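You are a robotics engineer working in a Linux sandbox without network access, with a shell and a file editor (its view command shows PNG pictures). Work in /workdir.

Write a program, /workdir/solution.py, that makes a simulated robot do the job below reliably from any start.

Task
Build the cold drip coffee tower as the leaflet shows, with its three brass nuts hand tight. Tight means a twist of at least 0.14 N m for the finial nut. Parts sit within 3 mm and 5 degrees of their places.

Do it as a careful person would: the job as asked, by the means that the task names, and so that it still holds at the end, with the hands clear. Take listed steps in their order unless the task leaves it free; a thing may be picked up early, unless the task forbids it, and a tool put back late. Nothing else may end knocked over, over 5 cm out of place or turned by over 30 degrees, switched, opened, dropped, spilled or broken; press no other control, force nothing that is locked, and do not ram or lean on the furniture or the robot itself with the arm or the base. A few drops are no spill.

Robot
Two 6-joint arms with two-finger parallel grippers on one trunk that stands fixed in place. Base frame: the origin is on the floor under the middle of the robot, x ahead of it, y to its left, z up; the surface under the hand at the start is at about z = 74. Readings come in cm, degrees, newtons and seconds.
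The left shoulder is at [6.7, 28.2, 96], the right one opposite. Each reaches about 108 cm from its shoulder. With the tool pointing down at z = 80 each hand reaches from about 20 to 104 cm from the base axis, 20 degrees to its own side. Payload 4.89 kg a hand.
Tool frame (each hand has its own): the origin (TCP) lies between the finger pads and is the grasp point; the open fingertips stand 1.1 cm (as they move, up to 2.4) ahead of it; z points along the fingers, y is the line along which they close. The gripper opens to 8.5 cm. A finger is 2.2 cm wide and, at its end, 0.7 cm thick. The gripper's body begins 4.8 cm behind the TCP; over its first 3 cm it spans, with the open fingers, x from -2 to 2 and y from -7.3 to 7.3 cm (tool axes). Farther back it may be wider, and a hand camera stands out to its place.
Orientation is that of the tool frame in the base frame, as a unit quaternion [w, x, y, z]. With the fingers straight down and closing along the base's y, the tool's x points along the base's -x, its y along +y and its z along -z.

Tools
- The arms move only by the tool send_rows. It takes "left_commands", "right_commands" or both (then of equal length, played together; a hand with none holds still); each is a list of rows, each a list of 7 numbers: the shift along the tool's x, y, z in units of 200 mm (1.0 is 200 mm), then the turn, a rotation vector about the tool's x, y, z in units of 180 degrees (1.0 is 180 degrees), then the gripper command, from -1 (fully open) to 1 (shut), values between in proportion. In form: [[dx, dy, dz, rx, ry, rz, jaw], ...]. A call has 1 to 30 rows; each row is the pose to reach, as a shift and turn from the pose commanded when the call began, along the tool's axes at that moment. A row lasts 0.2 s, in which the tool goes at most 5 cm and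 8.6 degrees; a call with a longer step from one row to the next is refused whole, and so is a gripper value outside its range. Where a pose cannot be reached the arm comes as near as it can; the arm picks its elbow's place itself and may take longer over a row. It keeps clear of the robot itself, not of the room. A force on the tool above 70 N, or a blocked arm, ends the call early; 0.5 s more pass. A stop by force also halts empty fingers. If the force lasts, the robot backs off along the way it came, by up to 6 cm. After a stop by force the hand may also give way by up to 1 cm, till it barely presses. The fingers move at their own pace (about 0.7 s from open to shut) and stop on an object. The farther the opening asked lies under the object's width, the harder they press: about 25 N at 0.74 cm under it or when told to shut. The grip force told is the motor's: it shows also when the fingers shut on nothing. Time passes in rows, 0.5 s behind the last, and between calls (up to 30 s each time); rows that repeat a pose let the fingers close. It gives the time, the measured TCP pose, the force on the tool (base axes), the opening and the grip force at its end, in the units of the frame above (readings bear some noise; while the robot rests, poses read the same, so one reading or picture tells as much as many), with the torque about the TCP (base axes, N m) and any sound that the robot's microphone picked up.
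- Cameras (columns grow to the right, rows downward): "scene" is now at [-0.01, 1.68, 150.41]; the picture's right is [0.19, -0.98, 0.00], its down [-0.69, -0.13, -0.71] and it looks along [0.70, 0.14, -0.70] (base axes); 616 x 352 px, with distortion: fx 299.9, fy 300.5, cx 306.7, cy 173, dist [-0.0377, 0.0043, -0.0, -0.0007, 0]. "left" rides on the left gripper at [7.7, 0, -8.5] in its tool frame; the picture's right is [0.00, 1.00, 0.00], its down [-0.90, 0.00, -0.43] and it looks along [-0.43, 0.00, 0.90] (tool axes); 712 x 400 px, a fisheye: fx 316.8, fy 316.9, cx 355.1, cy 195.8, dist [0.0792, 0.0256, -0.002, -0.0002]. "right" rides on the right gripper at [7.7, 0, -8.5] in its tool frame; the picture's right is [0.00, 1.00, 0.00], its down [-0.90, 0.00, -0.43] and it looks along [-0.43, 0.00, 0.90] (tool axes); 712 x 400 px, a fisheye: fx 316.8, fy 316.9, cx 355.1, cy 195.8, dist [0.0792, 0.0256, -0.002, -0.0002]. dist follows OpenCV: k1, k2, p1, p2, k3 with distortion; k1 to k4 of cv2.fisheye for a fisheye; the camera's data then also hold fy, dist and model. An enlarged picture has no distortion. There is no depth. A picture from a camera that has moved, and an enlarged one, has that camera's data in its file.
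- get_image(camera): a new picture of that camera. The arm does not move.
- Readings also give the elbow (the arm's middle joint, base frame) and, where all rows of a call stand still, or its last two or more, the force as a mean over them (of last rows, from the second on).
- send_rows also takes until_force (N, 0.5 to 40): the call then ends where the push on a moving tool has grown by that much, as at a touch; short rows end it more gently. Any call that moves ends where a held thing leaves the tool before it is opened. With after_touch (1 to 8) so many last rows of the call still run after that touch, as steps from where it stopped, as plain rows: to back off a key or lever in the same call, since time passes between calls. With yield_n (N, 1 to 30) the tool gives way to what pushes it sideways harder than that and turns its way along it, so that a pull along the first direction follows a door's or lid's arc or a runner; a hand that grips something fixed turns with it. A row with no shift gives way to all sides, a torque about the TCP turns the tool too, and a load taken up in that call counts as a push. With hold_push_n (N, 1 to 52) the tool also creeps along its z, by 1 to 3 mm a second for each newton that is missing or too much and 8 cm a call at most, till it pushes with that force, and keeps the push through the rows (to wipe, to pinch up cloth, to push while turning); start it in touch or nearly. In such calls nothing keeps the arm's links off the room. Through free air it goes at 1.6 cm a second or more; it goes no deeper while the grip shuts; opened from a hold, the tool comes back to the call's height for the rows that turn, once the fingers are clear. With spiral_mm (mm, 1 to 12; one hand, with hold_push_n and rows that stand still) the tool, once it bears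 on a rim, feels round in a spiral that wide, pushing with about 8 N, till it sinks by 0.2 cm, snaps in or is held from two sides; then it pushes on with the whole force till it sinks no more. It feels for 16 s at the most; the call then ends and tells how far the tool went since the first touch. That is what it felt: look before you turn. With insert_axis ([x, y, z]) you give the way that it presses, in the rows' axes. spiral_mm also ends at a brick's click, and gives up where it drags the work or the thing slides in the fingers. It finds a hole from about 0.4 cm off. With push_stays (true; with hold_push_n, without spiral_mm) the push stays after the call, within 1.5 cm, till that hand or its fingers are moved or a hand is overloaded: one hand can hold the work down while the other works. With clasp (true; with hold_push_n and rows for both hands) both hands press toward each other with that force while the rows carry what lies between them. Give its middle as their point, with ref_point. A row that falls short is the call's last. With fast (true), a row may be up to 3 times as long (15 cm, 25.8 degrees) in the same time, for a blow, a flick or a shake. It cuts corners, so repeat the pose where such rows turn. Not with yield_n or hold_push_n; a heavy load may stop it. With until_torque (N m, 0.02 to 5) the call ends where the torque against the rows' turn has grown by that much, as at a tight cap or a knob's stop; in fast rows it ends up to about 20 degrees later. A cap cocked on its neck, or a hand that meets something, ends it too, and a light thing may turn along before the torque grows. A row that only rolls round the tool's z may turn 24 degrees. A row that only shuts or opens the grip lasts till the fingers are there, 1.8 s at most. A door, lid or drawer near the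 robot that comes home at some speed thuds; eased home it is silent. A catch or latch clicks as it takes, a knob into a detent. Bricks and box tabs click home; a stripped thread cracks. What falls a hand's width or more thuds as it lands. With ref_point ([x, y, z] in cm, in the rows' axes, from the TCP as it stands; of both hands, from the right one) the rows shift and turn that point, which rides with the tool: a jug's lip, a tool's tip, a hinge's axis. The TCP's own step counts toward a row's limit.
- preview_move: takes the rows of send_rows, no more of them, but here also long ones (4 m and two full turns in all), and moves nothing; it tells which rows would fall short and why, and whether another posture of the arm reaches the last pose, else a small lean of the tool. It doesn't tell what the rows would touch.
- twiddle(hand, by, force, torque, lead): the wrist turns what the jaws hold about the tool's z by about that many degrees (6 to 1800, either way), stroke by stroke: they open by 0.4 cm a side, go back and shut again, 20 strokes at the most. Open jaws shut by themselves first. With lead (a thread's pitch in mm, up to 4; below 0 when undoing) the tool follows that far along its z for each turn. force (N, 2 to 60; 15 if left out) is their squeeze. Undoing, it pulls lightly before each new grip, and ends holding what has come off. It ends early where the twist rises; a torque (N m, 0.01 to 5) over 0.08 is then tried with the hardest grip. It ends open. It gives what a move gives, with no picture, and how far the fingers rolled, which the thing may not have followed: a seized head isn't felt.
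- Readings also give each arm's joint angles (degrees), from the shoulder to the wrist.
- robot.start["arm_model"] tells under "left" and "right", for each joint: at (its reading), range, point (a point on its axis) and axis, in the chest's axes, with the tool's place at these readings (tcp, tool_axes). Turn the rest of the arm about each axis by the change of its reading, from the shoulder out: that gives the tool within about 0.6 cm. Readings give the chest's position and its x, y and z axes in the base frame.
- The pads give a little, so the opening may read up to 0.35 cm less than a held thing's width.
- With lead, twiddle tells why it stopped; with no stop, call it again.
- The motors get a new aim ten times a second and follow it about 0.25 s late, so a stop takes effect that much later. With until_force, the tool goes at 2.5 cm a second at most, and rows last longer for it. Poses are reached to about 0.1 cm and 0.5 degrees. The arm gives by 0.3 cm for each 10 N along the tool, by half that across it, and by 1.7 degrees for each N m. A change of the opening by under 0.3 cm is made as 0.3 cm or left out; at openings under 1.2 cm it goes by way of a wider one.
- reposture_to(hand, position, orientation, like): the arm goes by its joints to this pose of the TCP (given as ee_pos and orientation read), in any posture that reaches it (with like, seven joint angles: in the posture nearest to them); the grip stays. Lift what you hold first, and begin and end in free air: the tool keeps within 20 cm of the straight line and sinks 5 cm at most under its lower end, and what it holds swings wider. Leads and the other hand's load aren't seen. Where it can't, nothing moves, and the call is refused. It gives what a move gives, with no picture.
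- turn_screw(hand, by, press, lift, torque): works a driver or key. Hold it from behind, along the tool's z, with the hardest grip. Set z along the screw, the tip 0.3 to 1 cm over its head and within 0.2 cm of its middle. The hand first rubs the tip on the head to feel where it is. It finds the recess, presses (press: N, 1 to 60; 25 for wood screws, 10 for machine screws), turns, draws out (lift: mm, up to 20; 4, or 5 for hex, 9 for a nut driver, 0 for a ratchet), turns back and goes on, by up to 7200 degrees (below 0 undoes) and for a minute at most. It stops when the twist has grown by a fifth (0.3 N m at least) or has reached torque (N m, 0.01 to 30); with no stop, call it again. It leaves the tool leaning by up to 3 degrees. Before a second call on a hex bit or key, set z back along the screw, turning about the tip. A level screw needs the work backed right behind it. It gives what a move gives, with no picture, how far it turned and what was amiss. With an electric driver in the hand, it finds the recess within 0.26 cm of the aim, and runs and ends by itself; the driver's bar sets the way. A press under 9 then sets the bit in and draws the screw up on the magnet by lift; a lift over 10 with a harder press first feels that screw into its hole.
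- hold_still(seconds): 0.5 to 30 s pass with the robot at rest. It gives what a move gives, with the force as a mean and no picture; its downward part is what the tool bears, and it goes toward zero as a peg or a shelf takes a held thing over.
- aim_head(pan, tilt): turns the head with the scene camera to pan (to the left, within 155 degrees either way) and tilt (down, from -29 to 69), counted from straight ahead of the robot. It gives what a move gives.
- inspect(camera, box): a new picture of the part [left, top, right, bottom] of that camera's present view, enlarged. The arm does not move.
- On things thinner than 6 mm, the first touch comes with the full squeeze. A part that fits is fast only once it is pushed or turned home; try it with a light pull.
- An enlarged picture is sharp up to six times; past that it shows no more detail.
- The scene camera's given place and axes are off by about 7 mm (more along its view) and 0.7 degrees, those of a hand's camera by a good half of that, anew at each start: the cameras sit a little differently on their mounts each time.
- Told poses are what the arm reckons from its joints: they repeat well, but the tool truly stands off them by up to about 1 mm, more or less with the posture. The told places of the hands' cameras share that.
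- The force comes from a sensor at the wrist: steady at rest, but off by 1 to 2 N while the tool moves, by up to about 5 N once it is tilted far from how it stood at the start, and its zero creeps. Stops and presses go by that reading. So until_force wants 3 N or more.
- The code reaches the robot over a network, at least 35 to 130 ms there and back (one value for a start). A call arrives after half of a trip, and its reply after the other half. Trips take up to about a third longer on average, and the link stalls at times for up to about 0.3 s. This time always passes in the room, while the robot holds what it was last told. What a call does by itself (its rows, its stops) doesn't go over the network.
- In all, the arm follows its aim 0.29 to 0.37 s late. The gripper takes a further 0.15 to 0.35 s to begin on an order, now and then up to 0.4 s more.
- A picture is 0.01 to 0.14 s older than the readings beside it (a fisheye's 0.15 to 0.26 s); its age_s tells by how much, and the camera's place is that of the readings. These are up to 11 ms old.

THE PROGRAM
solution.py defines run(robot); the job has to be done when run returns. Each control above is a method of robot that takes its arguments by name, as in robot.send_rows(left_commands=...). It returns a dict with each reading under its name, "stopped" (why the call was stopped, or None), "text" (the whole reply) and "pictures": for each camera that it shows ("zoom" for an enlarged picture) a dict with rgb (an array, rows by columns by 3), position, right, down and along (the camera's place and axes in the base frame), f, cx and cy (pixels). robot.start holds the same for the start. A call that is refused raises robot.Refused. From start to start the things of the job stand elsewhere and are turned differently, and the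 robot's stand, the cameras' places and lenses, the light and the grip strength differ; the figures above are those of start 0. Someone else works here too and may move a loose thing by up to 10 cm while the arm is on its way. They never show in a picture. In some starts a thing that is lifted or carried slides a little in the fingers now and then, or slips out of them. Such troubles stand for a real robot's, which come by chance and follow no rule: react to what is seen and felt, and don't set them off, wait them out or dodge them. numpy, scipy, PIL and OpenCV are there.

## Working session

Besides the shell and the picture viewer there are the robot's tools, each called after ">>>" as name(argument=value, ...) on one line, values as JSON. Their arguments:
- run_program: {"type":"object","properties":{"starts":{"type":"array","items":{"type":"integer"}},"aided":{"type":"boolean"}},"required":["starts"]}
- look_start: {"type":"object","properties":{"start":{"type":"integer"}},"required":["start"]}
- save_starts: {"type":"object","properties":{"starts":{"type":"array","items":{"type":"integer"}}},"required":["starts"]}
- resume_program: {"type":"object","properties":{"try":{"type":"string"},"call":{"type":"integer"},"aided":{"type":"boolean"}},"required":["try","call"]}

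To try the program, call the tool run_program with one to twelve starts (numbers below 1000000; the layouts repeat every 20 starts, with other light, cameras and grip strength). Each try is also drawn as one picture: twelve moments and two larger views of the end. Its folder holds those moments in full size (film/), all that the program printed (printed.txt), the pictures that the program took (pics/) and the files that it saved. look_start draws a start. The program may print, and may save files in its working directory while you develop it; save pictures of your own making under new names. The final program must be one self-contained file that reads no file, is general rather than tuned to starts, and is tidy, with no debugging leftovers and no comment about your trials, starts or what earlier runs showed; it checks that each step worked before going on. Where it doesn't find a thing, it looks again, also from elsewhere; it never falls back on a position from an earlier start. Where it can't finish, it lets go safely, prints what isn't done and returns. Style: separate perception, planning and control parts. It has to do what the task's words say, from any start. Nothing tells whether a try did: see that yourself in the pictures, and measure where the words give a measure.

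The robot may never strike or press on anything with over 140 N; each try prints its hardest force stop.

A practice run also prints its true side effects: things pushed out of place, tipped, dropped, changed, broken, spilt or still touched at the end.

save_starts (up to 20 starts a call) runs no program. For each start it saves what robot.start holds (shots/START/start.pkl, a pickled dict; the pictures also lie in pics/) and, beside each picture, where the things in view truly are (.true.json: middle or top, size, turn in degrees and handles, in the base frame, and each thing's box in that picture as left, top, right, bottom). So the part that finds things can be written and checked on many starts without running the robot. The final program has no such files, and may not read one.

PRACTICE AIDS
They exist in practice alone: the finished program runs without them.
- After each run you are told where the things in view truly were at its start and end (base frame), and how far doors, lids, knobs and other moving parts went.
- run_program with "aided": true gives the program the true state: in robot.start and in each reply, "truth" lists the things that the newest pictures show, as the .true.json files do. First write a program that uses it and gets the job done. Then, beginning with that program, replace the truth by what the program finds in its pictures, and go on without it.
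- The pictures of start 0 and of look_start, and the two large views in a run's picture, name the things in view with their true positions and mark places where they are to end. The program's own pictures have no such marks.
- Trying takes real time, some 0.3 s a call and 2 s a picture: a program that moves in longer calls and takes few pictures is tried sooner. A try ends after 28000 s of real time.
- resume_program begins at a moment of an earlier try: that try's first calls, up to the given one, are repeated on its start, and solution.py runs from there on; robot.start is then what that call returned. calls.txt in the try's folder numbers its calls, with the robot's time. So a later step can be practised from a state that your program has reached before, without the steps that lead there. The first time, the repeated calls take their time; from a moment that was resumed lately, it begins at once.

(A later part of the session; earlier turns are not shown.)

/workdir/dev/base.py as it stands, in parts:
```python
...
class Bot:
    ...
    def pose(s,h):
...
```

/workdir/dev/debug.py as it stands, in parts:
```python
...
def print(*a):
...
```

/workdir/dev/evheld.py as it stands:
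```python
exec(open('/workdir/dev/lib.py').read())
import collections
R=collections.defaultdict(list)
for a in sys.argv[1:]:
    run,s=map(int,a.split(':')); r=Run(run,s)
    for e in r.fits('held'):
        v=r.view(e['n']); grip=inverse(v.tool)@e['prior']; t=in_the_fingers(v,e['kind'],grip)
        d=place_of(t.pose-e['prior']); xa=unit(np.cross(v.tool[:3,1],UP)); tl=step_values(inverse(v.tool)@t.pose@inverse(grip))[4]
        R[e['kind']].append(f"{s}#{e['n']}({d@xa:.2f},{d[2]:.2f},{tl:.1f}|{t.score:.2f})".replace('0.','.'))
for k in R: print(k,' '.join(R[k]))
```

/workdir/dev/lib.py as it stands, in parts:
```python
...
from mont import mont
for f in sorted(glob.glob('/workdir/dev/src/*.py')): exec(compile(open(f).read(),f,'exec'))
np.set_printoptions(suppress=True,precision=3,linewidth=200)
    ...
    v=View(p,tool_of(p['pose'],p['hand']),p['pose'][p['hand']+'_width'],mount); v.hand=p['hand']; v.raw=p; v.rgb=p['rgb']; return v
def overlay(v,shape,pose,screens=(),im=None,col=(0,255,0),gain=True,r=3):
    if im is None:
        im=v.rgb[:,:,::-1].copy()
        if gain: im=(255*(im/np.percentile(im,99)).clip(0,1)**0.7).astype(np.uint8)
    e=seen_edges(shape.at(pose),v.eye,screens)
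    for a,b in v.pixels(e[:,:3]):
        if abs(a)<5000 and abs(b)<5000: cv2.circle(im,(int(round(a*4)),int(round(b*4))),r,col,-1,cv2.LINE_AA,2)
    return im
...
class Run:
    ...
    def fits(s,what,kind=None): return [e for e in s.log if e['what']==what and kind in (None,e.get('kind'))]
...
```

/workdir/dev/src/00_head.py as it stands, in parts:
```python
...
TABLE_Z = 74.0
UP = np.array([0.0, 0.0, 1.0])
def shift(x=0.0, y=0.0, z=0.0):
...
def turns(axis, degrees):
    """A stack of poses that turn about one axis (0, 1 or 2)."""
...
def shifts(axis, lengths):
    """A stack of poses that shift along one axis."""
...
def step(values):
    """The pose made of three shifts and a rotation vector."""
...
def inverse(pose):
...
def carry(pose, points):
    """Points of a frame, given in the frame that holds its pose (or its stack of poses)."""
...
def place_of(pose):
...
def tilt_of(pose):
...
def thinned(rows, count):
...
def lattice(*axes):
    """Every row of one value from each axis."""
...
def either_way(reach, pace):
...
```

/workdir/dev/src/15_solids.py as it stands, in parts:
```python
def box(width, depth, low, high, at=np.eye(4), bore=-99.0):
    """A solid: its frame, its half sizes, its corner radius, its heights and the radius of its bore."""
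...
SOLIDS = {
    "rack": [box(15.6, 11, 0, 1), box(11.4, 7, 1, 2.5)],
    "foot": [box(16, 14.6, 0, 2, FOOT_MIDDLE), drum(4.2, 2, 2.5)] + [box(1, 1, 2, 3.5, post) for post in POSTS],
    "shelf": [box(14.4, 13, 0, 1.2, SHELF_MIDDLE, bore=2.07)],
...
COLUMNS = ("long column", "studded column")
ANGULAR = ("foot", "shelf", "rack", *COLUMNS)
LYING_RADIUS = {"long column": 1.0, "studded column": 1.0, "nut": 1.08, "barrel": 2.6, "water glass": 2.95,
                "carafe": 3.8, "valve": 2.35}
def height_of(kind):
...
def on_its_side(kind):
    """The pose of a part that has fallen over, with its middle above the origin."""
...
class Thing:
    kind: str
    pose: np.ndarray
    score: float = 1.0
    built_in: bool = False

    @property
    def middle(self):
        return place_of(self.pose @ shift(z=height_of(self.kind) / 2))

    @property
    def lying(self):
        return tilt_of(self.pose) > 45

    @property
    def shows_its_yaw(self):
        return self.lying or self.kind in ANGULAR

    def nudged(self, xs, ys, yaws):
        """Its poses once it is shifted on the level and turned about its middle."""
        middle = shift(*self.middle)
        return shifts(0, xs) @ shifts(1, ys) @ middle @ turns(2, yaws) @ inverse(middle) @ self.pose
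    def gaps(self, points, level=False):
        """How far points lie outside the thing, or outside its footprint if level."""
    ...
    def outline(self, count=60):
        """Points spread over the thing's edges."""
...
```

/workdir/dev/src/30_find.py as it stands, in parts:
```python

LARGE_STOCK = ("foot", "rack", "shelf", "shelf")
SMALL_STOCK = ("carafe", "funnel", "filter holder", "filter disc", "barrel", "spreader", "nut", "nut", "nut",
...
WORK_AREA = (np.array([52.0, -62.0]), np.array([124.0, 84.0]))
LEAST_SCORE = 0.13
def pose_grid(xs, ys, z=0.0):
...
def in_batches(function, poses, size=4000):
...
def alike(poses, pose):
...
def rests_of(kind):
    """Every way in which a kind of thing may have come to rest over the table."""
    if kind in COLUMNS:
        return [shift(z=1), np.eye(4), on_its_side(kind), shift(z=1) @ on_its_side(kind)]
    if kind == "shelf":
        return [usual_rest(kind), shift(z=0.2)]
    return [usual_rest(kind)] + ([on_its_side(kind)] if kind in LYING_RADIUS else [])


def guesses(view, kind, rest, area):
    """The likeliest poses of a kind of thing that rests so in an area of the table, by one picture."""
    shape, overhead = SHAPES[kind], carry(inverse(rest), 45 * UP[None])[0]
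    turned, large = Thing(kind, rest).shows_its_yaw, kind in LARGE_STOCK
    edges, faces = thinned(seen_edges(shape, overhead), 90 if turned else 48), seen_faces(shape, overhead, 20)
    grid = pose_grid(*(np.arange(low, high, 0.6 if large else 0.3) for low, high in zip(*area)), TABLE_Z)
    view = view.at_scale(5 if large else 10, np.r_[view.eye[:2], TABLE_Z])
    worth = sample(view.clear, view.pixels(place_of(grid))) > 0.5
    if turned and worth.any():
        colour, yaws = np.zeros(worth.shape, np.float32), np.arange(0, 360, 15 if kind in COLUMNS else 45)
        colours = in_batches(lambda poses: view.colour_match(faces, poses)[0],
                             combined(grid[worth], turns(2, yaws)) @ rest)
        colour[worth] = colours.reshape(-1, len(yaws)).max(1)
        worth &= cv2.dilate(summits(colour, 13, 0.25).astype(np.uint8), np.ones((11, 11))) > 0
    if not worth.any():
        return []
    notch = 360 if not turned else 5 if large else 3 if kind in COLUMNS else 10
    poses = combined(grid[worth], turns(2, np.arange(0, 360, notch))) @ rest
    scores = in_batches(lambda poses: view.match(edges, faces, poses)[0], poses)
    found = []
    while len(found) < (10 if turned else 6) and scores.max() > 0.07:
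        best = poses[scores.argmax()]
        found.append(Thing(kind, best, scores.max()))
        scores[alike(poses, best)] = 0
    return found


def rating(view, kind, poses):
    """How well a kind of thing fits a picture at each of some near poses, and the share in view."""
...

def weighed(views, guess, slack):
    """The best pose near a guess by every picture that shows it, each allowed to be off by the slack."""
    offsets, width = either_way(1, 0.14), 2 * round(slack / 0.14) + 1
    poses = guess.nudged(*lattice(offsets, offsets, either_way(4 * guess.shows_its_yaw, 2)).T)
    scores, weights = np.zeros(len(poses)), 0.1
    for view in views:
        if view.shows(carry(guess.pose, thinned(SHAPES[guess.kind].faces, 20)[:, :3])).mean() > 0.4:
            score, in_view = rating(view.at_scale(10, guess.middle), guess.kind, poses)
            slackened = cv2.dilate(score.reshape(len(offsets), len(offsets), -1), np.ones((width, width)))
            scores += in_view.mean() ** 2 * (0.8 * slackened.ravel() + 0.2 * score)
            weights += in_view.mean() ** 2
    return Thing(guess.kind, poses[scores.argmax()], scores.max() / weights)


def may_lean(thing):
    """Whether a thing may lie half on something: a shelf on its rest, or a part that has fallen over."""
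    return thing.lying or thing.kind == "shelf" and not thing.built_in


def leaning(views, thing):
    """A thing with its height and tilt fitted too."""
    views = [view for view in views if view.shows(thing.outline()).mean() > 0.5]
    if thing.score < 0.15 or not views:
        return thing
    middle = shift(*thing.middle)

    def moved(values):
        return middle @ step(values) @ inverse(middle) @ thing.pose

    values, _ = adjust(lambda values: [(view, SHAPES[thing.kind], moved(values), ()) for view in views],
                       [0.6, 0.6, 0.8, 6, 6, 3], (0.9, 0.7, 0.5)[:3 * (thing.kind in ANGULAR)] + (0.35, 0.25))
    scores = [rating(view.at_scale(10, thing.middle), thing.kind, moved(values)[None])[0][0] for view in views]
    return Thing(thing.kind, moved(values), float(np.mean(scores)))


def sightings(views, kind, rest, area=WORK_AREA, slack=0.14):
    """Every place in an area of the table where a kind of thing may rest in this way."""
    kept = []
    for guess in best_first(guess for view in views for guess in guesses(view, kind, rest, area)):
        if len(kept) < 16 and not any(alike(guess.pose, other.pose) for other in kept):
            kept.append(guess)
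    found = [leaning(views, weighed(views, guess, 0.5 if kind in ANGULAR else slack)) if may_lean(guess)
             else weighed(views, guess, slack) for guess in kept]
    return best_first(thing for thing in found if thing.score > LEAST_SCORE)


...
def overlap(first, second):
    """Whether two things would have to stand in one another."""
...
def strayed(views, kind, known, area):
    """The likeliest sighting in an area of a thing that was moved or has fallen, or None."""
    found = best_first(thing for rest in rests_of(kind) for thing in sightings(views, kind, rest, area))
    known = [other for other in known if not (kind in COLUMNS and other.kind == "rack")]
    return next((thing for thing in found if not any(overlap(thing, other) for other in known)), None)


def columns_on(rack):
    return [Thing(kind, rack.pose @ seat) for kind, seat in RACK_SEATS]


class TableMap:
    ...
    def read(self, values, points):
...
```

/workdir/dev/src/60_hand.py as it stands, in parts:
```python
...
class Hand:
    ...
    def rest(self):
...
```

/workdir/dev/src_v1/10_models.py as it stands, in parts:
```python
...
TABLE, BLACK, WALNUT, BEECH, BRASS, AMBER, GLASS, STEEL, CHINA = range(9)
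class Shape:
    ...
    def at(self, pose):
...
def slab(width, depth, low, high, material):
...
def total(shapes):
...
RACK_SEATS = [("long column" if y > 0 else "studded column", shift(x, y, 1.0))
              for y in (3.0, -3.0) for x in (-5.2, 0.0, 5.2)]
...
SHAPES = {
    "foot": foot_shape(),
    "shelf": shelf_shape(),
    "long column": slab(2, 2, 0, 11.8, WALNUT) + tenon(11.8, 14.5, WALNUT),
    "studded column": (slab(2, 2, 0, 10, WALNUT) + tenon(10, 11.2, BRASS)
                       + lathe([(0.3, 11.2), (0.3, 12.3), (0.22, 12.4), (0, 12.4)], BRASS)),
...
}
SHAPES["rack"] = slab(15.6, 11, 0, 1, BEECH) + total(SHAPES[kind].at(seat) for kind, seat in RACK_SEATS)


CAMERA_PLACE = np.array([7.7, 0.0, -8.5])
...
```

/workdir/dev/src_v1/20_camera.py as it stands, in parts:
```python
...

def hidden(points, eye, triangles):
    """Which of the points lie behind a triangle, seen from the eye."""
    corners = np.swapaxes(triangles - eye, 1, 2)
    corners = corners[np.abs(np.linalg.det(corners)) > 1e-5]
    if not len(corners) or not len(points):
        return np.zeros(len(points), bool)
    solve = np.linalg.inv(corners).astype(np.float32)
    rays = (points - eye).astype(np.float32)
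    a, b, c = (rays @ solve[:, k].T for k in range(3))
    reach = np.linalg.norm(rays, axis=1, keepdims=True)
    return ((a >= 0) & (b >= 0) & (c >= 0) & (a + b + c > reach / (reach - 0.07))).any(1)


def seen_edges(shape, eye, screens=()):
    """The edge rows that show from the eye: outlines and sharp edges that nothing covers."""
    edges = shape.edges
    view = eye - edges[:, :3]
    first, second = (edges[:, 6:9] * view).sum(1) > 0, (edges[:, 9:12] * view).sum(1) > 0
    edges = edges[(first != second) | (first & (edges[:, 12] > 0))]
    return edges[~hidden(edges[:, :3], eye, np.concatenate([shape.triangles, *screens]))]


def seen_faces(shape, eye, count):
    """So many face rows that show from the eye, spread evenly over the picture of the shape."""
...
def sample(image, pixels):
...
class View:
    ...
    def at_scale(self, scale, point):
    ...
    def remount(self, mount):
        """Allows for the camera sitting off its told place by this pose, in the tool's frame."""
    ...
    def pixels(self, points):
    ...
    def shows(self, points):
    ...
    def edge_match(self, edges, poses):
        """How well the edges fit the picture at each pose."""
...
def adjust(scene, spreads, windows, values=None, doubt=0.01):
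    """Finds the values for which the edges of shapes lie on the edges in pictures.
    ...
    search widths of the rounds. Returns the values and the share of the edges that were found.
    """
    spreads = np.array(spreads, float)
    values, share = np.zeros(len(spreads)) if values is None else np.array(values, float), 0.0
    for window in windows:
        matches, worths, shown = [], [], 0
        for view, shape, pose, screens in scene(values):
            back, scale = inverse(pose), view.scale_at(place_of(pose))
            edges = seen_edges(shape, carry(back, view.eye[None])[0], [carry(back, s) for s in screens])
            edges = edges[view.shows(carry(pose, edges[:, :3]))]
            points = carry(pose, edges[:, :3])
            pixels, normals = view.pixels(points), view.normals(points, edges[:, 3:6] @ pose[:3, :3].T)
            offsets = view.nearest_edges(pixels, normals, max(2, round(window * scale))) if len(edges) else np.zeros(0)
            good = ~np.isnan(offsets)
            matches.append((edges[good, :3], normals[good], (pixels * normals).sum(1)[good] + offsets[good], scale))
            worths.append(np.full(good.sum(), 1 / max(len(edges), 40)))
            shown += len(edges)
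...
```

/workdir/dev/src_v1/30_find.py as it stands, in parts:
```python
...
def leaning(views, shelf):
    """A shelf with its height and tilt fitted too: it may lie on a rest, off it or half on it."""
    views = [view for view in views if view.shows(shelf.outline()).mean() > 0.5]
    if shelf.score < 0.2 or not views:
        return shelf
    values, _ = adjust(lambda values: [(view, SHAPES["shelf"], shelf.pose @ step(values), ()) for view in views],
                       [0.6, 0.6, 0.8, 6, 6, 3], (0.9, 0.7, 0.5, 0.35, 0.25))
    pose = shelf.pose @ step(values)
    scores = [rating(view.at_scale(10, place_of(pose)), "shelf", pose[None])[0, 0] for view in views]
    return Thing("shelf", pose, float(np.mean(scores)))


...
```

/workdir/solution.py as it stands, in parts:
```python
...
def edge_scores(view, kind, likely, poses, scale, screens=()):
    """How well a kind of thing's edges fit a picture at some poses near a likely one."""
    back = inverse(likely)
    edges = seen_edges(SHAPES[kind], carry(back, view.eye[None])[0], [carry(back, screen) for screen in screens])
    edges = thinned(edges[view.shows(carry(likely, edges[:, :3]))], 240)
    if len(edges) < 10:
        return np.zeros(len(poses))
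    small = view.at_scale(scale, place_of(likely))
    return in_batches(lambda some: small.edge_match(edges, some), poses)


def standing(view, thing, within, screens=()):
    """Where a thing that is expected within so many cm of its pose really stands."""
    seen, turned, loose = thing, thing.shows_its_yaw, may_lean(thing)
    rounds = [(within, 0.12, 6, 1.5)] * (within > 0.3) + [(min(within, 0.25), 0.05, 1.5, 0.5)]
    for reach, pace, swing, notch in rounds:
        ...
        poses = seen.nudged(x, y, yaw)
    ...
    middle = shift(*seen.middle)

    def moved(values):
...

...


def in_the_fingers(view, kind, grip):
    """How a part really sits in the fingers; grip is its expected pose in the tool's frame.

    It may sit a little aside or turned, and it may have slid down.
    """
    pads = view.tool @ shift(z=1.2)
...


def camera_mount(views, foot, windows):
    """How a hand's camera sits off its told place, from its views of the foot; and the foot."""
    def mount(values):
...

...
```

View /tmp/a.png

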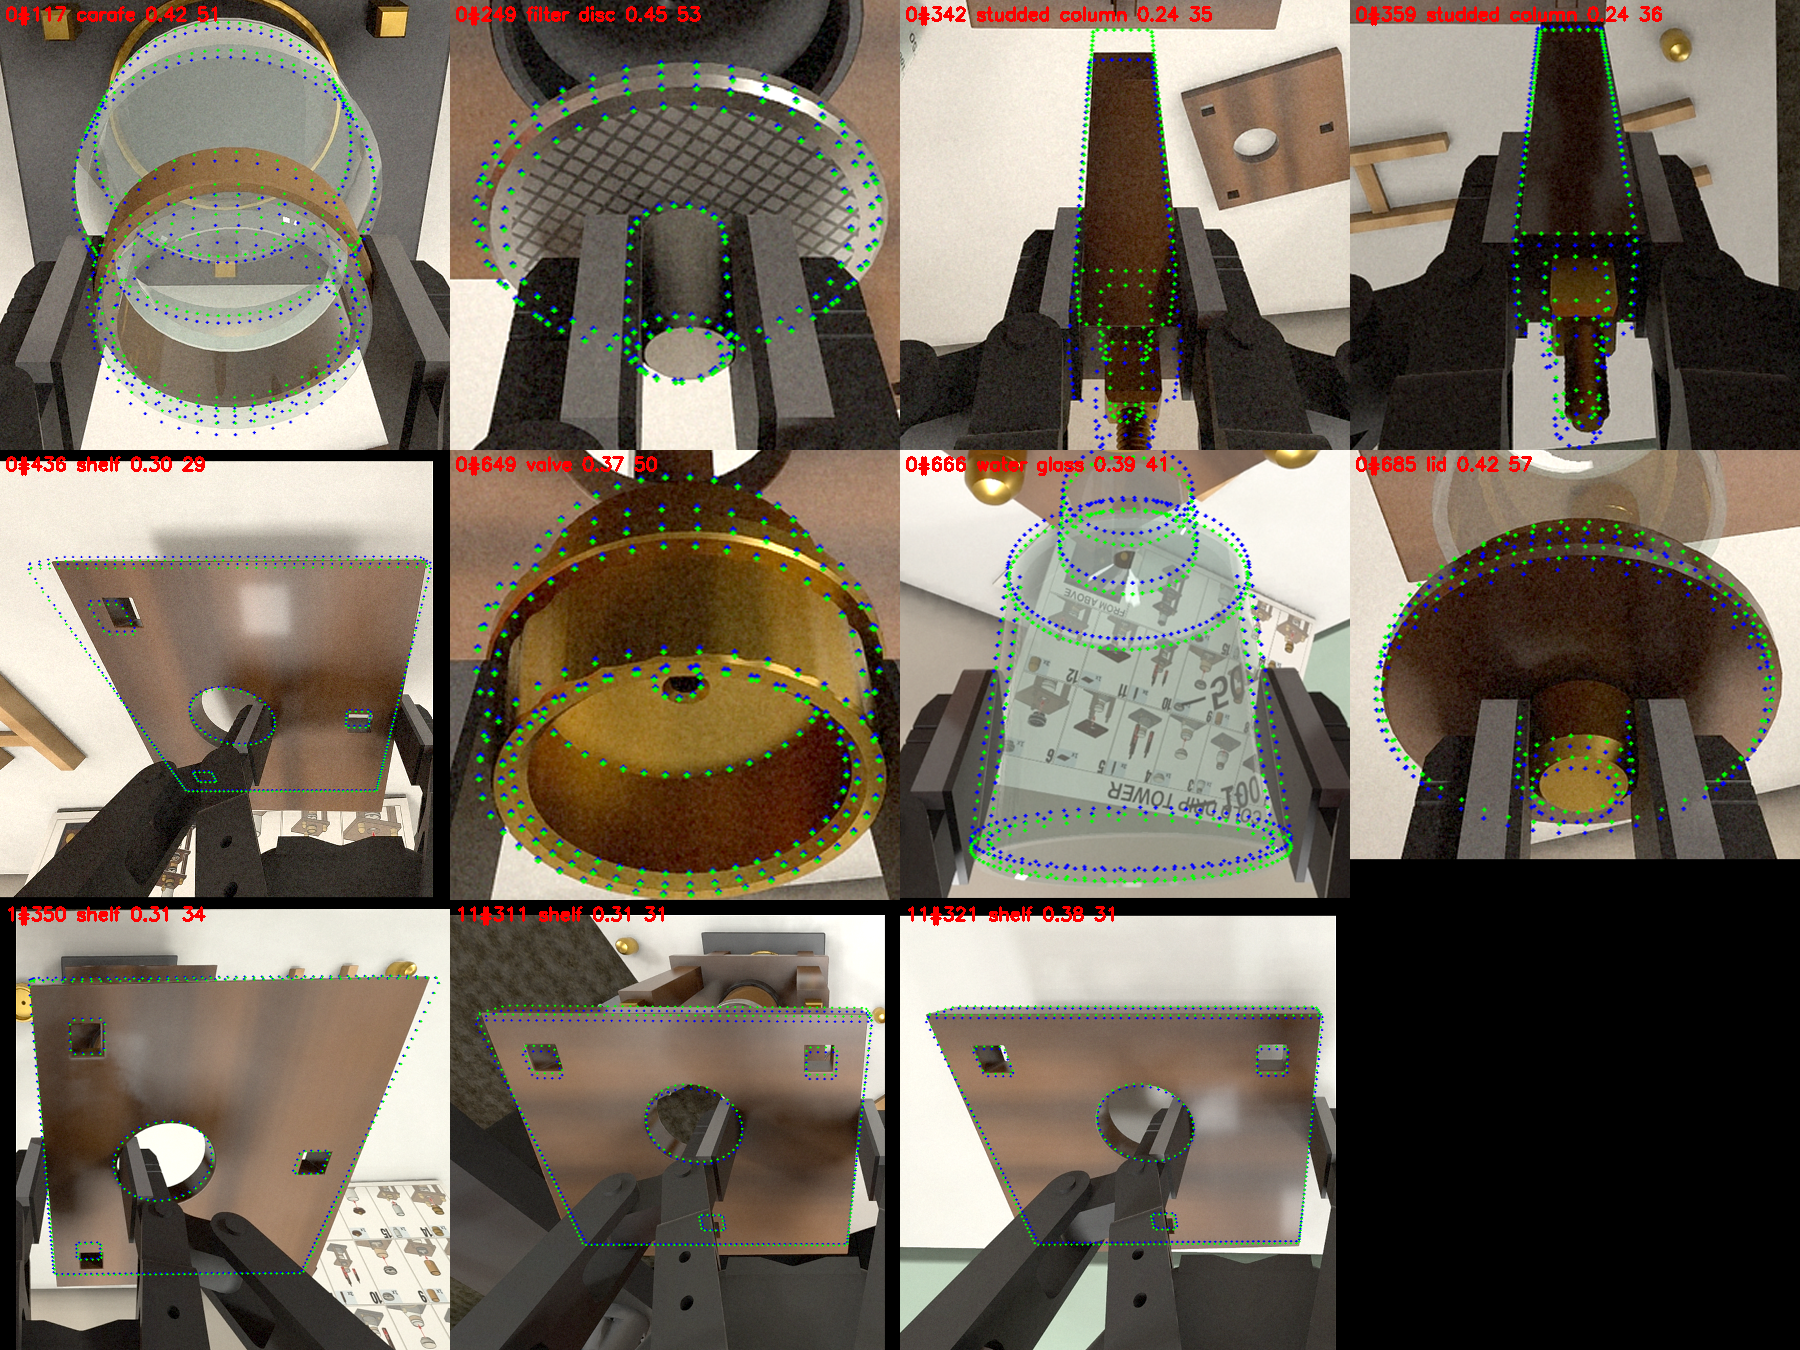

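```bash
cd /workdir; cp -r dev/src dev/src_v2; python - <<'E'
def sub(path, old, new, count=1):
    p='dev/src/'+path; s=open(p).read()
    assert s.count(old)>=1, (path, old)
    open(p,'w').write(s.replace(old,new) if count==0 else s.replace(old,new,count))

# ---- models
sub('10_models.py','''SHAPES["rack"] = slab(15.6, 11, 0, 1, BEECH) + total(SHAPES[kind].at(seat) for kind, seat in RACK_SEATS)''',
'''SHAPES["rack"] = slab(15.6, 11, 0, 1, BEECH)
SHAPES["full rack"] = SHAPES["rack"] + total(SHAPES[kind].at(seat) for kind, seat in RACK_SEATS)''')
sub('15_solids.py','''    "rack": [box(15.6, 11, 0, 1), box(11.4, 7, 1, 2.5)],
''','''    "full rack": [box(15.6, 11, 0, 1)],
    "rack": [box(15.6, 11, 0, 1)] + [box(0.9, 0.9, 0, 1.5, seat) for _, seat in RACK_SEATS],
''')
sub('15_solids.py','''ANGULAR = ("foot", "shelf", "rack", *COLUMNS)
''','''ANGULAR = ("foot", "shelf", "rack", "full rack", *COLUMNS)
FLAT_TOPS = {"foot": 2.0, "shelf": 1.2, "rack": 1.0}
''')
sub('15_solids.py','''    @property
    def shows_its_yaw(self):''','''    @property
    def footing(self):
        """The upright pose under its middle, on whatever bears it."""
        rise = LYING_RADIUS[self.kind] if self.lying else height_of(self.kind) / 2
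        return shift(*(self.middle - rise * UP))

    @property
    def shows_its_yaw(self):''')

# ---- finding
sub('30_find.py','LARGE_STOCK = ("foot", "rack", "shelf", "shelf")','LARGE_STOCK = ("foot", "full rack", "shelf", "shelf")')
sub('30_find.py','''    """Every way in which a kind of thing may have come to rest over the table."""
    if kind in COLUMNS:
        return [shift(z=1), np.eye(4), on_its_side(kind), shift(z=1) @ on_its_side(kind)]
    if kind == "shelf":''','''    """Every way in which a kind of thing may have come to rest on a flat top."""
    if kind == "shelf":''')
sub('30_find.py','''def weighed(views, guess, slack):''','''def in_sight(view, thing, screens):
    """Whether a picture shows enough of a thing."""
    points = carry(thing.pose, thinned(SHAPES[thing.kind].faces, 20)[:, :3])
    return (view.shows(points) & ~hidden(points, view.eye, screens)).mean() > 0.4


def weighed(views, guess, slack):''')
sub('30_find.py','''    for view in views:
        if view.shows(carry(guess.pose, thinned(SHAPES[guess.kind].faces, 20)[:, :3])).mean() > 0.4:
            score, in_view = rating(view.at_scale(10, guess.middle), guess.kind, poses)
            slackened = cv2.dilate(score.reshape(len(offsets), len(offsets), -1), np.ones((width, width)))
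            scores += in_view.mean() ** 2 * (0.8 * slackened.ravel() + 0.2 * score)
            weights += in_view.mean() ** 2
''','''    for view in views:
        score, in_view = rating(view.at_scale(10, guess.middle), guess.kind, poses)
        slackened = cv2.dilate(score.reshape(len(offsets), len(offsets), -1), np.ones((width, width)))
        scores += in_view.mean() ** 2 * (0.8 * slackened.ravel() + 0.2 * score)
        weights += in_view.mean() ** 2
''')
sub('30_find.py','''by every picture that shows it, each allowed''','''by pictures that show it, each allowed''')
sub('30_find.py','''    """Whether a thing may lie half on something: a shelf on its rest, or a part that has fallen over."""
    return thing.lying or thing.kind == "shelf" and not thing.built_in''','''    """Whether a thing may lie half on something: a shelf on its rest, or a column that has fallen over."""
    return thing.lying and thing.kind in COLUMNS or thing.kind == "shelf" and not thing.built_in''')
sub('30_find.py','''(0.9, 0.7, 0.5)[:3 * (thing.kind in ANGULAR)] + (0.35, 0.25))''','''(0.9, 0.7, 0.5, 0.35, 0.25))''')
sub('30_find.py','''def sightings(views, kind, rest, area=WORK_AREA, slack=0.14):
    """Every place in an area of the table where a kind of thing may rest in this way."""
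    kept = []
    for guess in best_first(guess for view in views for guess in guesses(view, kind, rest, area)):
        if len(kept) < 16 and not any(alike(guess.pose, other.pose) for other in kept):
            kept.append(guess)
    found = [leaning(views, weighed(views, guess, 0.5 if kind in ANGULAR else slack)) if may_lean(guess)
             else weighed(views, guess, slack) for guess in kept]
    return best_first(thing for thing in found if thing.score > LEAST_SCORE)
''','''def sightings(views, kind, rest, area=WORK_AREA, slack=0.14, known=()):
    """Every place in an area where a kind of thing may rest in this way, among the known things."""
    kept, found, screens = [], [], screens_of(known)
    for guess in best_first(guess for view in views for guess in guesses(view, kind, rest, area)):
        if len(kept) < 16 and not any(alike(guess.pose, other.pose) for other in kept) and has_room(guess, known):
            kept.append(guess)
    for guess in kept:
        some = [view for view in views if in_sight(view, guess, screens)]
        found.append(leaning(some, weighed(some, guess, 0.5)) if may_lean(guess) else weighed(some, guess, slack))
    return best_first(thing for thing in found if thing.score > LEAST_SCORE)


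def screens_of(things):
    """The triangles with which things hide what is behind them."""
    return np.concatenate([NO_SCREENS] + [carry(thing.pose, SHAPES[thing.kind].triangles) for thing in things])


def has_room(thing, known):
    """Whether a thing would be borne by something, and be clear of the known things."""
    under, points = place_of(thing.footing)[None], np.r_[thing.outline(), [thing.middle]]
    borne = under[0, 2] < TABLE_Z + 1.7 or any(other.gaps(under)[0] < 0.5 for other in known)
    return borne and all(min(other.gaps(points).min(), thing.gaps(other.middle[None])[0]) > -0.6 for other in known)
''')
sub('30_find.py','''    """The likeliest sighting in an area of a thing that was moved or has fallen, or None."""
    found = best_first(thing for rest in rests_of(kind) for thing in sightings(views, kind, rest, area))
    known = [other for other in known if not (kind in COLUMNS and other.kind == "rack")]
    return next((thing for thing in found if not any(overlap(thing, other) for other in known)), None)


def columns_on(rack):
    return [Thing(kind, rack.pose @ seat) for kind, seat in RACK_SEATS]
''','''    """Where in an area a thing that was moved or has fallen may be, on the table or on a flat top; best first."""
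    floors = [(0.0, area)]
    for other in known:
        corners = other.outline()[:, :2]
        low, high = np.maximum(corners.min(0), area[0]), np.minimum(corners.max(0), area[1])
        if other.kind in FLAT_TOPS and (low < high).all():
            floors.append((other.pose[2, 3] + FLAT_TOPS[other.kind] - TABLE_Z, (low, high)))
    return best_first(thing for height, floor in floors for rest in rests_of(kind)
                      for thing in sightings(views, kind, shift(z=height) @ rest, floor, known=known))


def parts_of(thing):
    """The rack and the columns of a full rack; any other thing is its own only part."""
    if thing.kind != "full rack":
        return [thing]
    return [Thing("rack", thing.pose)] + [Thing(kind, thing.pose @ seat) for kind, seat in RACK_SEATS]
''')
sub('30_find.py','''    shape, overhead = SHAPES[kind], carry(inverse(rest), 45 * UP[None])[0]
    turned, large = Thing(kind, rest).shows_its_yaw, kind in LARGE_STOCK
    edges, faces = thinned(seen_edges(shape, overhead), 90 if turned else 48), seen_faces(shape, overhead, 20)
    grid = pose_grid(*(np.arange(low, high, 0.6 if large else 0.3) for low, high in zip(*area)), TABLE_Z)
    view = view.at_scale(5 if large else 10, np.r_[view.eye[:2], TABLE_Z])
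    worth = sample(view.clear, view.pixels(place_of(grid))) > 0.5
''','''    shape, overhead = SHAPES[kind], carry(inverse(rest), 60 * UP[None])[0]
    turned, large = Thing(kind, rest).shows_its_yaw, kind in LARGE_STOCK
    edges, faces = thinned(seen_edges(shape, overhead), 90 if turned else 48), seen_faces(shape, overhead, 20)
    grid = pose_grid(*(np.arange(low, high, 0.6 if large else 0.3) for low, high in zip(*area)), TABLE_Z)
    view = view.at_scale(5 if large else 10, np.r_[view.eye[:2], TABLE_Z])
    worth = sample(view.clear, view.pixels(place_of(grid) + rest[2, 3] * UP)) > 0.5
''')
sub('30_find.py','60 * UP[None]','(45 + rest[2, 3]) * UP[None]')
sub('20_camera.py','''def hidden(points, eye, triangles):''','''NO_SCREENS = np.zeros((0, 3, 3))


def hidden(points, eye, triangles):''')
sub('20_camera.py','''}


NO_SCREENS''','''}
NO_SCREENS''')
sub('20_camera.py','def seen_edges(shape, eye, screens=()):','def seen_edges(shape, eye, screens=NO_SCREENS):')
sub('20_camera.py','np.concatenate([shape.triangles, *screens])','np.r_[shape.triangles, screens]')
sub('20_camera.py','[carry(back, s) for s in screens]','carry(back, screens)')
sub('30_find.py','moved(values), ()) for view','moved(values), NO_SCREENS) for view')
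E
cat > dev/src/35_measure.py <<'E'


def edge_scores(view, kind, likely, poses, scale, screens=NO_SCREENS):
    """How well a kind of thing's edges fit a picture at some poses near a likely one."""
    back = inverse(likely)
    edges = seen_edges(SHAPES[kind], carry(back, view.eye[None])[0], carry(back, screens))
    edges = thinned(edges[view.shows(carry(likely, edges[:, :3]))], 240)
    if len(edges) < 10:
        return np.zeros(len(poses))
    small = view.at_scale(scale, place_of(likely))
    return in_batches(lambda some: small.edge_match(edges, some), poses)


def best_nudge(view, thing, screens, reach, pace, yaws):
    """The thing, shifted on the level and turned to where its edges fit best."""
    x, y, yaw = lattice(either_way(reach, pace), either_way(reach, pace), yaws if thing.shows_its_yaw else [0]).T
    poses = thing.nudged(x, y, yaw)
    scores = edge_scores(view, thing.kind, thing.pose, poses, 1.5 / pace, screens)
    scores *= 1 - 0.15 * (x * x + y * y) / reach ** 2
    return replace(thing, pose=poses[scores.argmax()], score=scores.max())


def standing(view, thing, within, screens):
    """Where a thing that is expected within so many cm of its pose really stands."""
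    seen, loose = thing, may_lean(thing)
    if within > 0.3:
        seen = best_nudge(view, seen, screens, within, 0.12, either_way(7.5, 1.5))
    seen = best_nudge(view, seen, screens, 0.25, 0.05, either_way(1.5, 0.5))
    middle = shift(*seen.middle)

    def moved(values):
        return middle @ step(values) @ inverse(middle) @ seen.pose

    spreads = [0.2, 0.2, *((0.2, 2, 2) if loose else (0.003, 0.003, 0.003)), 2 if thing.shows_its_yaw else 0.01]
    values, share = adjust(lambda values: [(view, SHAPES[thing.kind], moved(values), screens)],
                           spreads, (0.2, 0.12) * loose + (0.08, 0.05))
    return Thing(thing.kind, moved(values), share)


def tumbled(view, thing, screens):
    """How a small part that may have fallen any way up really rests near its pose."""
    rests = [np.eye(4), *turns(2, np.arange(0, 360, 15)) @ on_its_side(thing.kind)]
    rough = [best_nudge(view, Thing(thing.kind, thing.footing @ rest), screens, 1.2, 0.08, [0]) for rest in rests]
    return best_first(standing(view, guess, 0.35, screens) for guess in best_first(rough)[:4])[0]


def in_the_fingers(view, kind, grip):
    """How a part really sits in the fingers; grip is its expected pose in the tool's frame.

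    It may sit a little aside or turned, it may have slid down, and a shelf may hang askew.
    """
    pads = view.tool @ shift(z=1.2)
    hold = inverse(pads) @ view.tool @ grip
    x, y, tilt, sunk = lattice(either_way(0.25, 0.05), either_way(0.15, 0.05), either_way(4, 1),
                               np.arange(-0.1, 2.0, 0.05)).T
    poses = shifts(2, -sunk) @ pads @ shifts(0, x) @ shifts(1, y) @ turns(1, tilt) @ hold
    odds = 1.5 * (x * x + y * y) + 0.012 * tilt ** 2 + 0.08 * np.minimum(sunk / 0.2, 1) ** 2
    scores = edge_scores(view, kind, view.tool @ grip, poses, 30) * np.exp(-odds)

    def refined(best, spreads, windows):
        slid = sunk[best] * (sunk[best] > 0.12)

        def moved(values):
            return shift(z=values[6] - slid) @ pads @ step(values[:6]) @ hold

        values, share = adjust(lambda values: [(view, SHAPES[kind], moved(values), NO_SCREENS)], spreads, windows,
                               [x[best], y[best], 0, 0, tilt[best], 0, slid - sunk[best]])
        return Thing(kind, moved(values), share)

    snug, loose = [0.08, 0.08, 0.01, 0.2, 0.8, 0.4, 0.05], [0.3, 0.1, 0.01, 2, 5, 2, 0.3]
    in_place = np.argmax(scores * (sunk < 0.12))
    others = [refined(scores.argmax(), snug, (0.08, 0.05))]
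    if kind == "shelf":
        others += [refined(best, loose, (0.7, 0.5, 0.3, 0.2, 0.12, 0.08, 0.05)) for best in (in_place, scores.argmax())]
    plain, other = refined(in_place, snug, (0.08, 0.05)), best_first(others)[0]
    return other if other.score > plain.score + 0.06 else plain


def camera_mount(views, foot, windows):
    """How a hand's camera sits off its told place, from its views of the foot; and the foot."""
    def mount(values):
        return shift(*CAMERA_PLACE) @ step(values[:6]) @ shift(*-CAMERA_PLACE)

    def scene(values):
        for view in views:
            view.remount(mount(values))
        return [(view, SHAPES["foot"], foot.pose @ step(values[6:]), NO_SCREENS) for view in views]

    values, share = adjust(scene, [0.4, 0.4, 0.4, 0.5, 0.5, 0.5, 1, 1, 0.03, 0.03, 0.03, 3], windows)
    return mount(values), Thing("foot", foot.pose @ step(values[6:]), share)
E
sed -i 's/def overlay(v,shape,pose,screens=(),/def overlay(v,shape,pose,screens=NO_SCREENS,/' dev/lib.py
cat > /tmp/a.py <<'E'
exec(open('/workdir/dev/lib.py').read())
for run,s in ((17,1),(17,0)):
    r=Run(run,s)
    for e in r.fits('standing','nut'):
        if e['built']: continue
        v=r.view(e['n']); t=Thing('nut',e['prior']); t=Thing('nut',shift(z=74-t.footing[2,3])@t.pose); t0=time.time()
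        q=tumbled(v,t,NO_SCREENS)
        print(s,e['n'],f"old {'L' if tilt_of(e['pose'])>45 else 'U'} {e['score']:.2f} new {'L' if q.lying else 'U'} {q.score:.2f}",q.middle,f"{math.degrees(math.atan2(q.pose[1,2],q.pose[0,2])):.0f} {time.time()-t0:.1f}s")
E
python /tmp/a.py
```

```text
1 359 old U 0.98 new U 0.97 [65.843 38.823 75.3  ] 154 0.2s
1 377 old L 0.77 new L 0.95 [64.22  26.501 75.08 ] 43 0.2s
1 395 old U 0.96 new U 0.97 [68.322 17.625 75.3  ] 130 0.1s
1 412 old U 0.48 new L 0.87 [82.478 19.853 75.08 ] 70 0.2s
1 429 old L 0.43 new L 0.85 [82.336 19.834 75.08 ] 70 0.1s
1 447 old L 0.54 new L 0.91 [82.755 19.506 75.08 ] 71 0.2s
1 462 old L 0.50 new L 0.90 [68.184 42.922 75.08 ] 136 0.2s
1 464 old L 0.42 new L 0.89 [68.139 42.774 75.08 ] 139 0.2s
1 478 old U 0.53 new L 0.93 [69.239 43.776 75.08 ] -82 0.2s
1 480 old U 0.45 new L 0.95 [69.245 43.749 75.08 ] -81 0.2s
1 518 old U 0.46 new L 0.97 [66.697 17.204 75.08 ] -120 0.2s
1 520 old U 0.50 new L 0.97 [66.681 17.205 75.08 ] -121 0.2s
1 537 old L 0.93 new L 0.99 [66.615 16.986 75.08 ] -118 0.2s
1 555 old L 0.94 new L 0.88 [62.941 18.319 75.08 ] -14 0.2s
1 570 old L 0.93 new L 0.91 [ 69.117 -30.981  75.08 ] 179 0.2s
1 574 old L 0.84 new L 0.84 [ 69.285 -30.901  75.08 ] 179 0.2s
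1 625 old U 0.99 new U 1.00 [ 77.9   -15.185  75.3  ] -178 0.2s
1 653 old U 0.45 new L 0.86 [ 87.665 -11.498  75.08 ] -100 0.2s
1 671 old L 0.97 new L 0.83 [ 88.132 -11.437  75.08 ] -100 0.2s
1 685 old U 0.99 new U 1.00 [ 78.398 -16.407  75.3  ] 163 0.2s
1 687 old U 0.99 new U 0.97 [ 78.406 -16.385  75.3  ] -144 0.1s
0 67 old U 0.99 new U 0.99 [71.766 13.509 75.3  ] 59 0.2s
0 80 old U 0.99 new U 1.00 [66.323 29.296 75.3  ] 113 0.2s
0 467 old U 0.97 new U 0.97 [66.323 29.293 75.3  ] 152 0.2s
0 496 old U 1.00 new U 1.00 [64.27   6.189 75.3  ] -101 0.2s
0 510 old U 0.96 new U 0.96 [ 63.89  -16.436  75.3  ] 178 0.2s
0 514 old U 0.99 new U 0.96 [ 63.987 -16.33   75.3  ] 50 0.2s
0 542 old U 0.98 new U 0.97 [66.125 17.585 75.3  ] 143 0.2s
0 562 old U 0.74 new L 0.97 [60.792 27.499 75.08 ] -45 0.2s
0 582 old L 0.89 new L 0.90 [60.696 27.308 75.08 ] -45 0.2s
0 596 old L 0.90 new L 0.89 [64.067 29.254 75.08 ] 45 0.2s
0 598 old L 0.99 new L 0.99 [64.053 29.228 75.08 ] 45 0.2s
0 612 old U 0.98 new U 0.99 [64.028 29.222 75.3  ] 89 0.1s
0 614 old U 0.99 new U 0.98 [64.014 29.233 75.3  ] 173 0.2s
```

```bash
cd /workdir; sed -i 's/R\[e\[.kind.\]\].append(f".*$/R[e["kind"]].append(f"{s}#{e['"'"'n'"'"']}({d@xa:.2f},{d@v.tool[:3,1]:.2f},{d[2]:.2f},{tl:.1f}|{t.score:.2f})".replace("0.","."))/' dev/evheld.py; time python dev/evheld.py 17:0 17:1 17:3 17:11
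```

```text
filter disc 0#58(.01,.08,.01,.0|.87) 0#249(.00,.11,.00,.0|.85) 1#81(-.15,.00,.03,.1|.96) 1#248(.12,.01,.08,.1|.76) 3#211(.01,-.00,-.00,-.0|.73) 11#188(-.08,.01,-.06,-.0|.81)
nut 0#73(-.02,.10,.00,-.1|.92) 0#473(.00,.07,-.01,.0|.79) 0#503(.07,-.02,-.26,-.2|.88) 0#521(.08,.08,-.13,.1|.88) 0#589(-.01,-.00,-.02,.0|.82) 0#605(.02,.08,-.01,-.1|.89) 0#621(.04,.09,.00,-.3|.87) 1#455(-.09,.05,-.03,-.1|.25) 1#471(.15,-.08,-1.10,-.3|.35) 1#487(-.11,-.06,-.03,-.1|.24) 1#494(-.15,-.04,-.05,-.1|.17) 1#502(-.11,-.07,-.04,-.1|.15) 1#511(-.14,-.05,-.04,-.1|.20) 1#563(.06,.00,-.78,-.2|.88) 1#632(.05,.00,.00,-.2|.88) 1#678(-.04,-.01,.05,.1|.89) 1#694(-.02,-.00,-.01,-.1|.86) 3#331(.06,.03,.01,.1|.81) 3#361(.08,-.03,-.06,.2|.65) 3#377(.01,.05,-.01,-.4|.72) 3#407(-.01,-.02,.03,.1|.96) 3#425(.11,.03,.04,.0|.81) 11#358(.14,.01,-.31,-.2|.83) 11#386(.07,-.01,.01,-.1|.71) 11#416(.12,-.01,-.32,-.2|.94)
carafe 0#117(-.25,.08,-.02,.3|.43) 1#127(-.19,.08,-.05,.3|.60) 3#76(-.11,.00,-.01,-.2|.60) 11#67(-.13,.03,-.05,-.2|.64)
funnel 0#133(.08,.10,.02,.1|.88) 1#143(.05,.04,.06,-.8|.66) 3#109(-.06,-.00,.01,-.3|.91) 11#83(-.08,.04,-.04,.2|.90)
long column 0#151(-.06,.01,-.04,-.3|.69) 0#170(-.07,.12,-.07,-.1|.77) 0#187(.17,.04,.04,-.5|.57) 1#160(.06,.05,.04,.2|.61) 1#177(.01,.03,.03,.2|.89) 1#193(-.08,-.05,-.30,.3|.82) 3#126(.01,.06,.03,.3|.72) 3#142(-.02,.04,.04,.5|.90) 3#158(-.00,.01,.03,.2|.83) 11#100(.01,.04,-.03,-.1|.77) 11#117(-.05,-.04,-.03,.1|.93) 11#133(.15,.05,.05,-.4|.68)
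shelf 0#208(-.06,-.04,.07,-.1|.83) 0#215(-.04,-.06,.10,-.0|.83) 0#411(.06,-.03,-.01,-.2|.82) 0#419(.05,-.03,.12,-.1|.84) 0#427(.09,-.03,.18,-.6|.86) 0#436(.18,.08,.30,-7.8|.84) 0#456(-.04,-.03,.08,-.2|.92) 1#214(.13,.02,-.19,-.4|.87) 1#350(.15,.08,.14,-3.0|.79) 3#179(.03,-.04,-.01,.3|.80) 3#314(.00,-.03,-.08,.3|.76) 11#155(.03,.00,-.00,.0|.76) 11#295(-.11,-.07,-.13,.5|.81) 11#303(-.09,-.06,-.14,.5|.83) 11#311(-.05,-.07,-.01,-4.9|.75) 11#321(-.02,-.04,.02,-3.2|.83) 11#342(-.07,.05,-.03,.1|.88)
filter holder 0#233(-.06,.09,-.05,.4|.80) 1#231(-.03,.09,-.01,-.0|.79) 3#196(-.10,-.00,-.03,-.0|.72) 11#172(-.05,.04,-.03,.2|.67)
barrel 0#266(.01,-.02,-1.11,-.4|.57) 1#263(.11,-.01,-.00,-.5|.65) 3#228(.15,.01,.01,-.6|.71) 11#206(.21,-.00,.10,-.5|.52)
spreader 0#306(-.01,.08,.01,-.1|.87) 1#280(-.01,-.01,.01,-.2|.85) 3#245(-.02,.03,-.03,.3|.92) 11#223(.04,.03,.02,.9|.48)
studded column 0#323(-.03,.07,-.02,-.2|.66) 0#342(-.03,.11,-.44,.2|.75) 0#359(-.11,.09,-.17,.3|.72) 0#366(-.08,.07,-.24,.3|.76) 1#296(-.05,.05,-.02,.1|.79) 1#313(.11,.02,-.47,-.0|.78) 1#329(.10,-.02,-.04,-.8|.66) 3#261(.02,.02,.04,.5|.79) 3#277(-.02,.03,.02,.2|.66) 3#293(-.12,.06,-.09,.1|.71) 11#239(-.01,.04,.02,.2|.74) 11#256(-.07,.06,-.00,.4|.77) 11#275(-.10,-.03,-.01,.5|.71)
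valve 0#649(.07,.09,.04,.0|.69) 3#453(.03,.03,.00,.1|.68)
water glass 0#666(.31,-.00,.15,-1.4|.39) 3#469(-.08,.04,-.03,.5|.53)
lid 0#685(-.18,.11,-.07,.1|.87) 3#486(.05,.03,.06,.1|.98)
real	0m24.978s
user	0m46.614s
sys	0m0.898s
```

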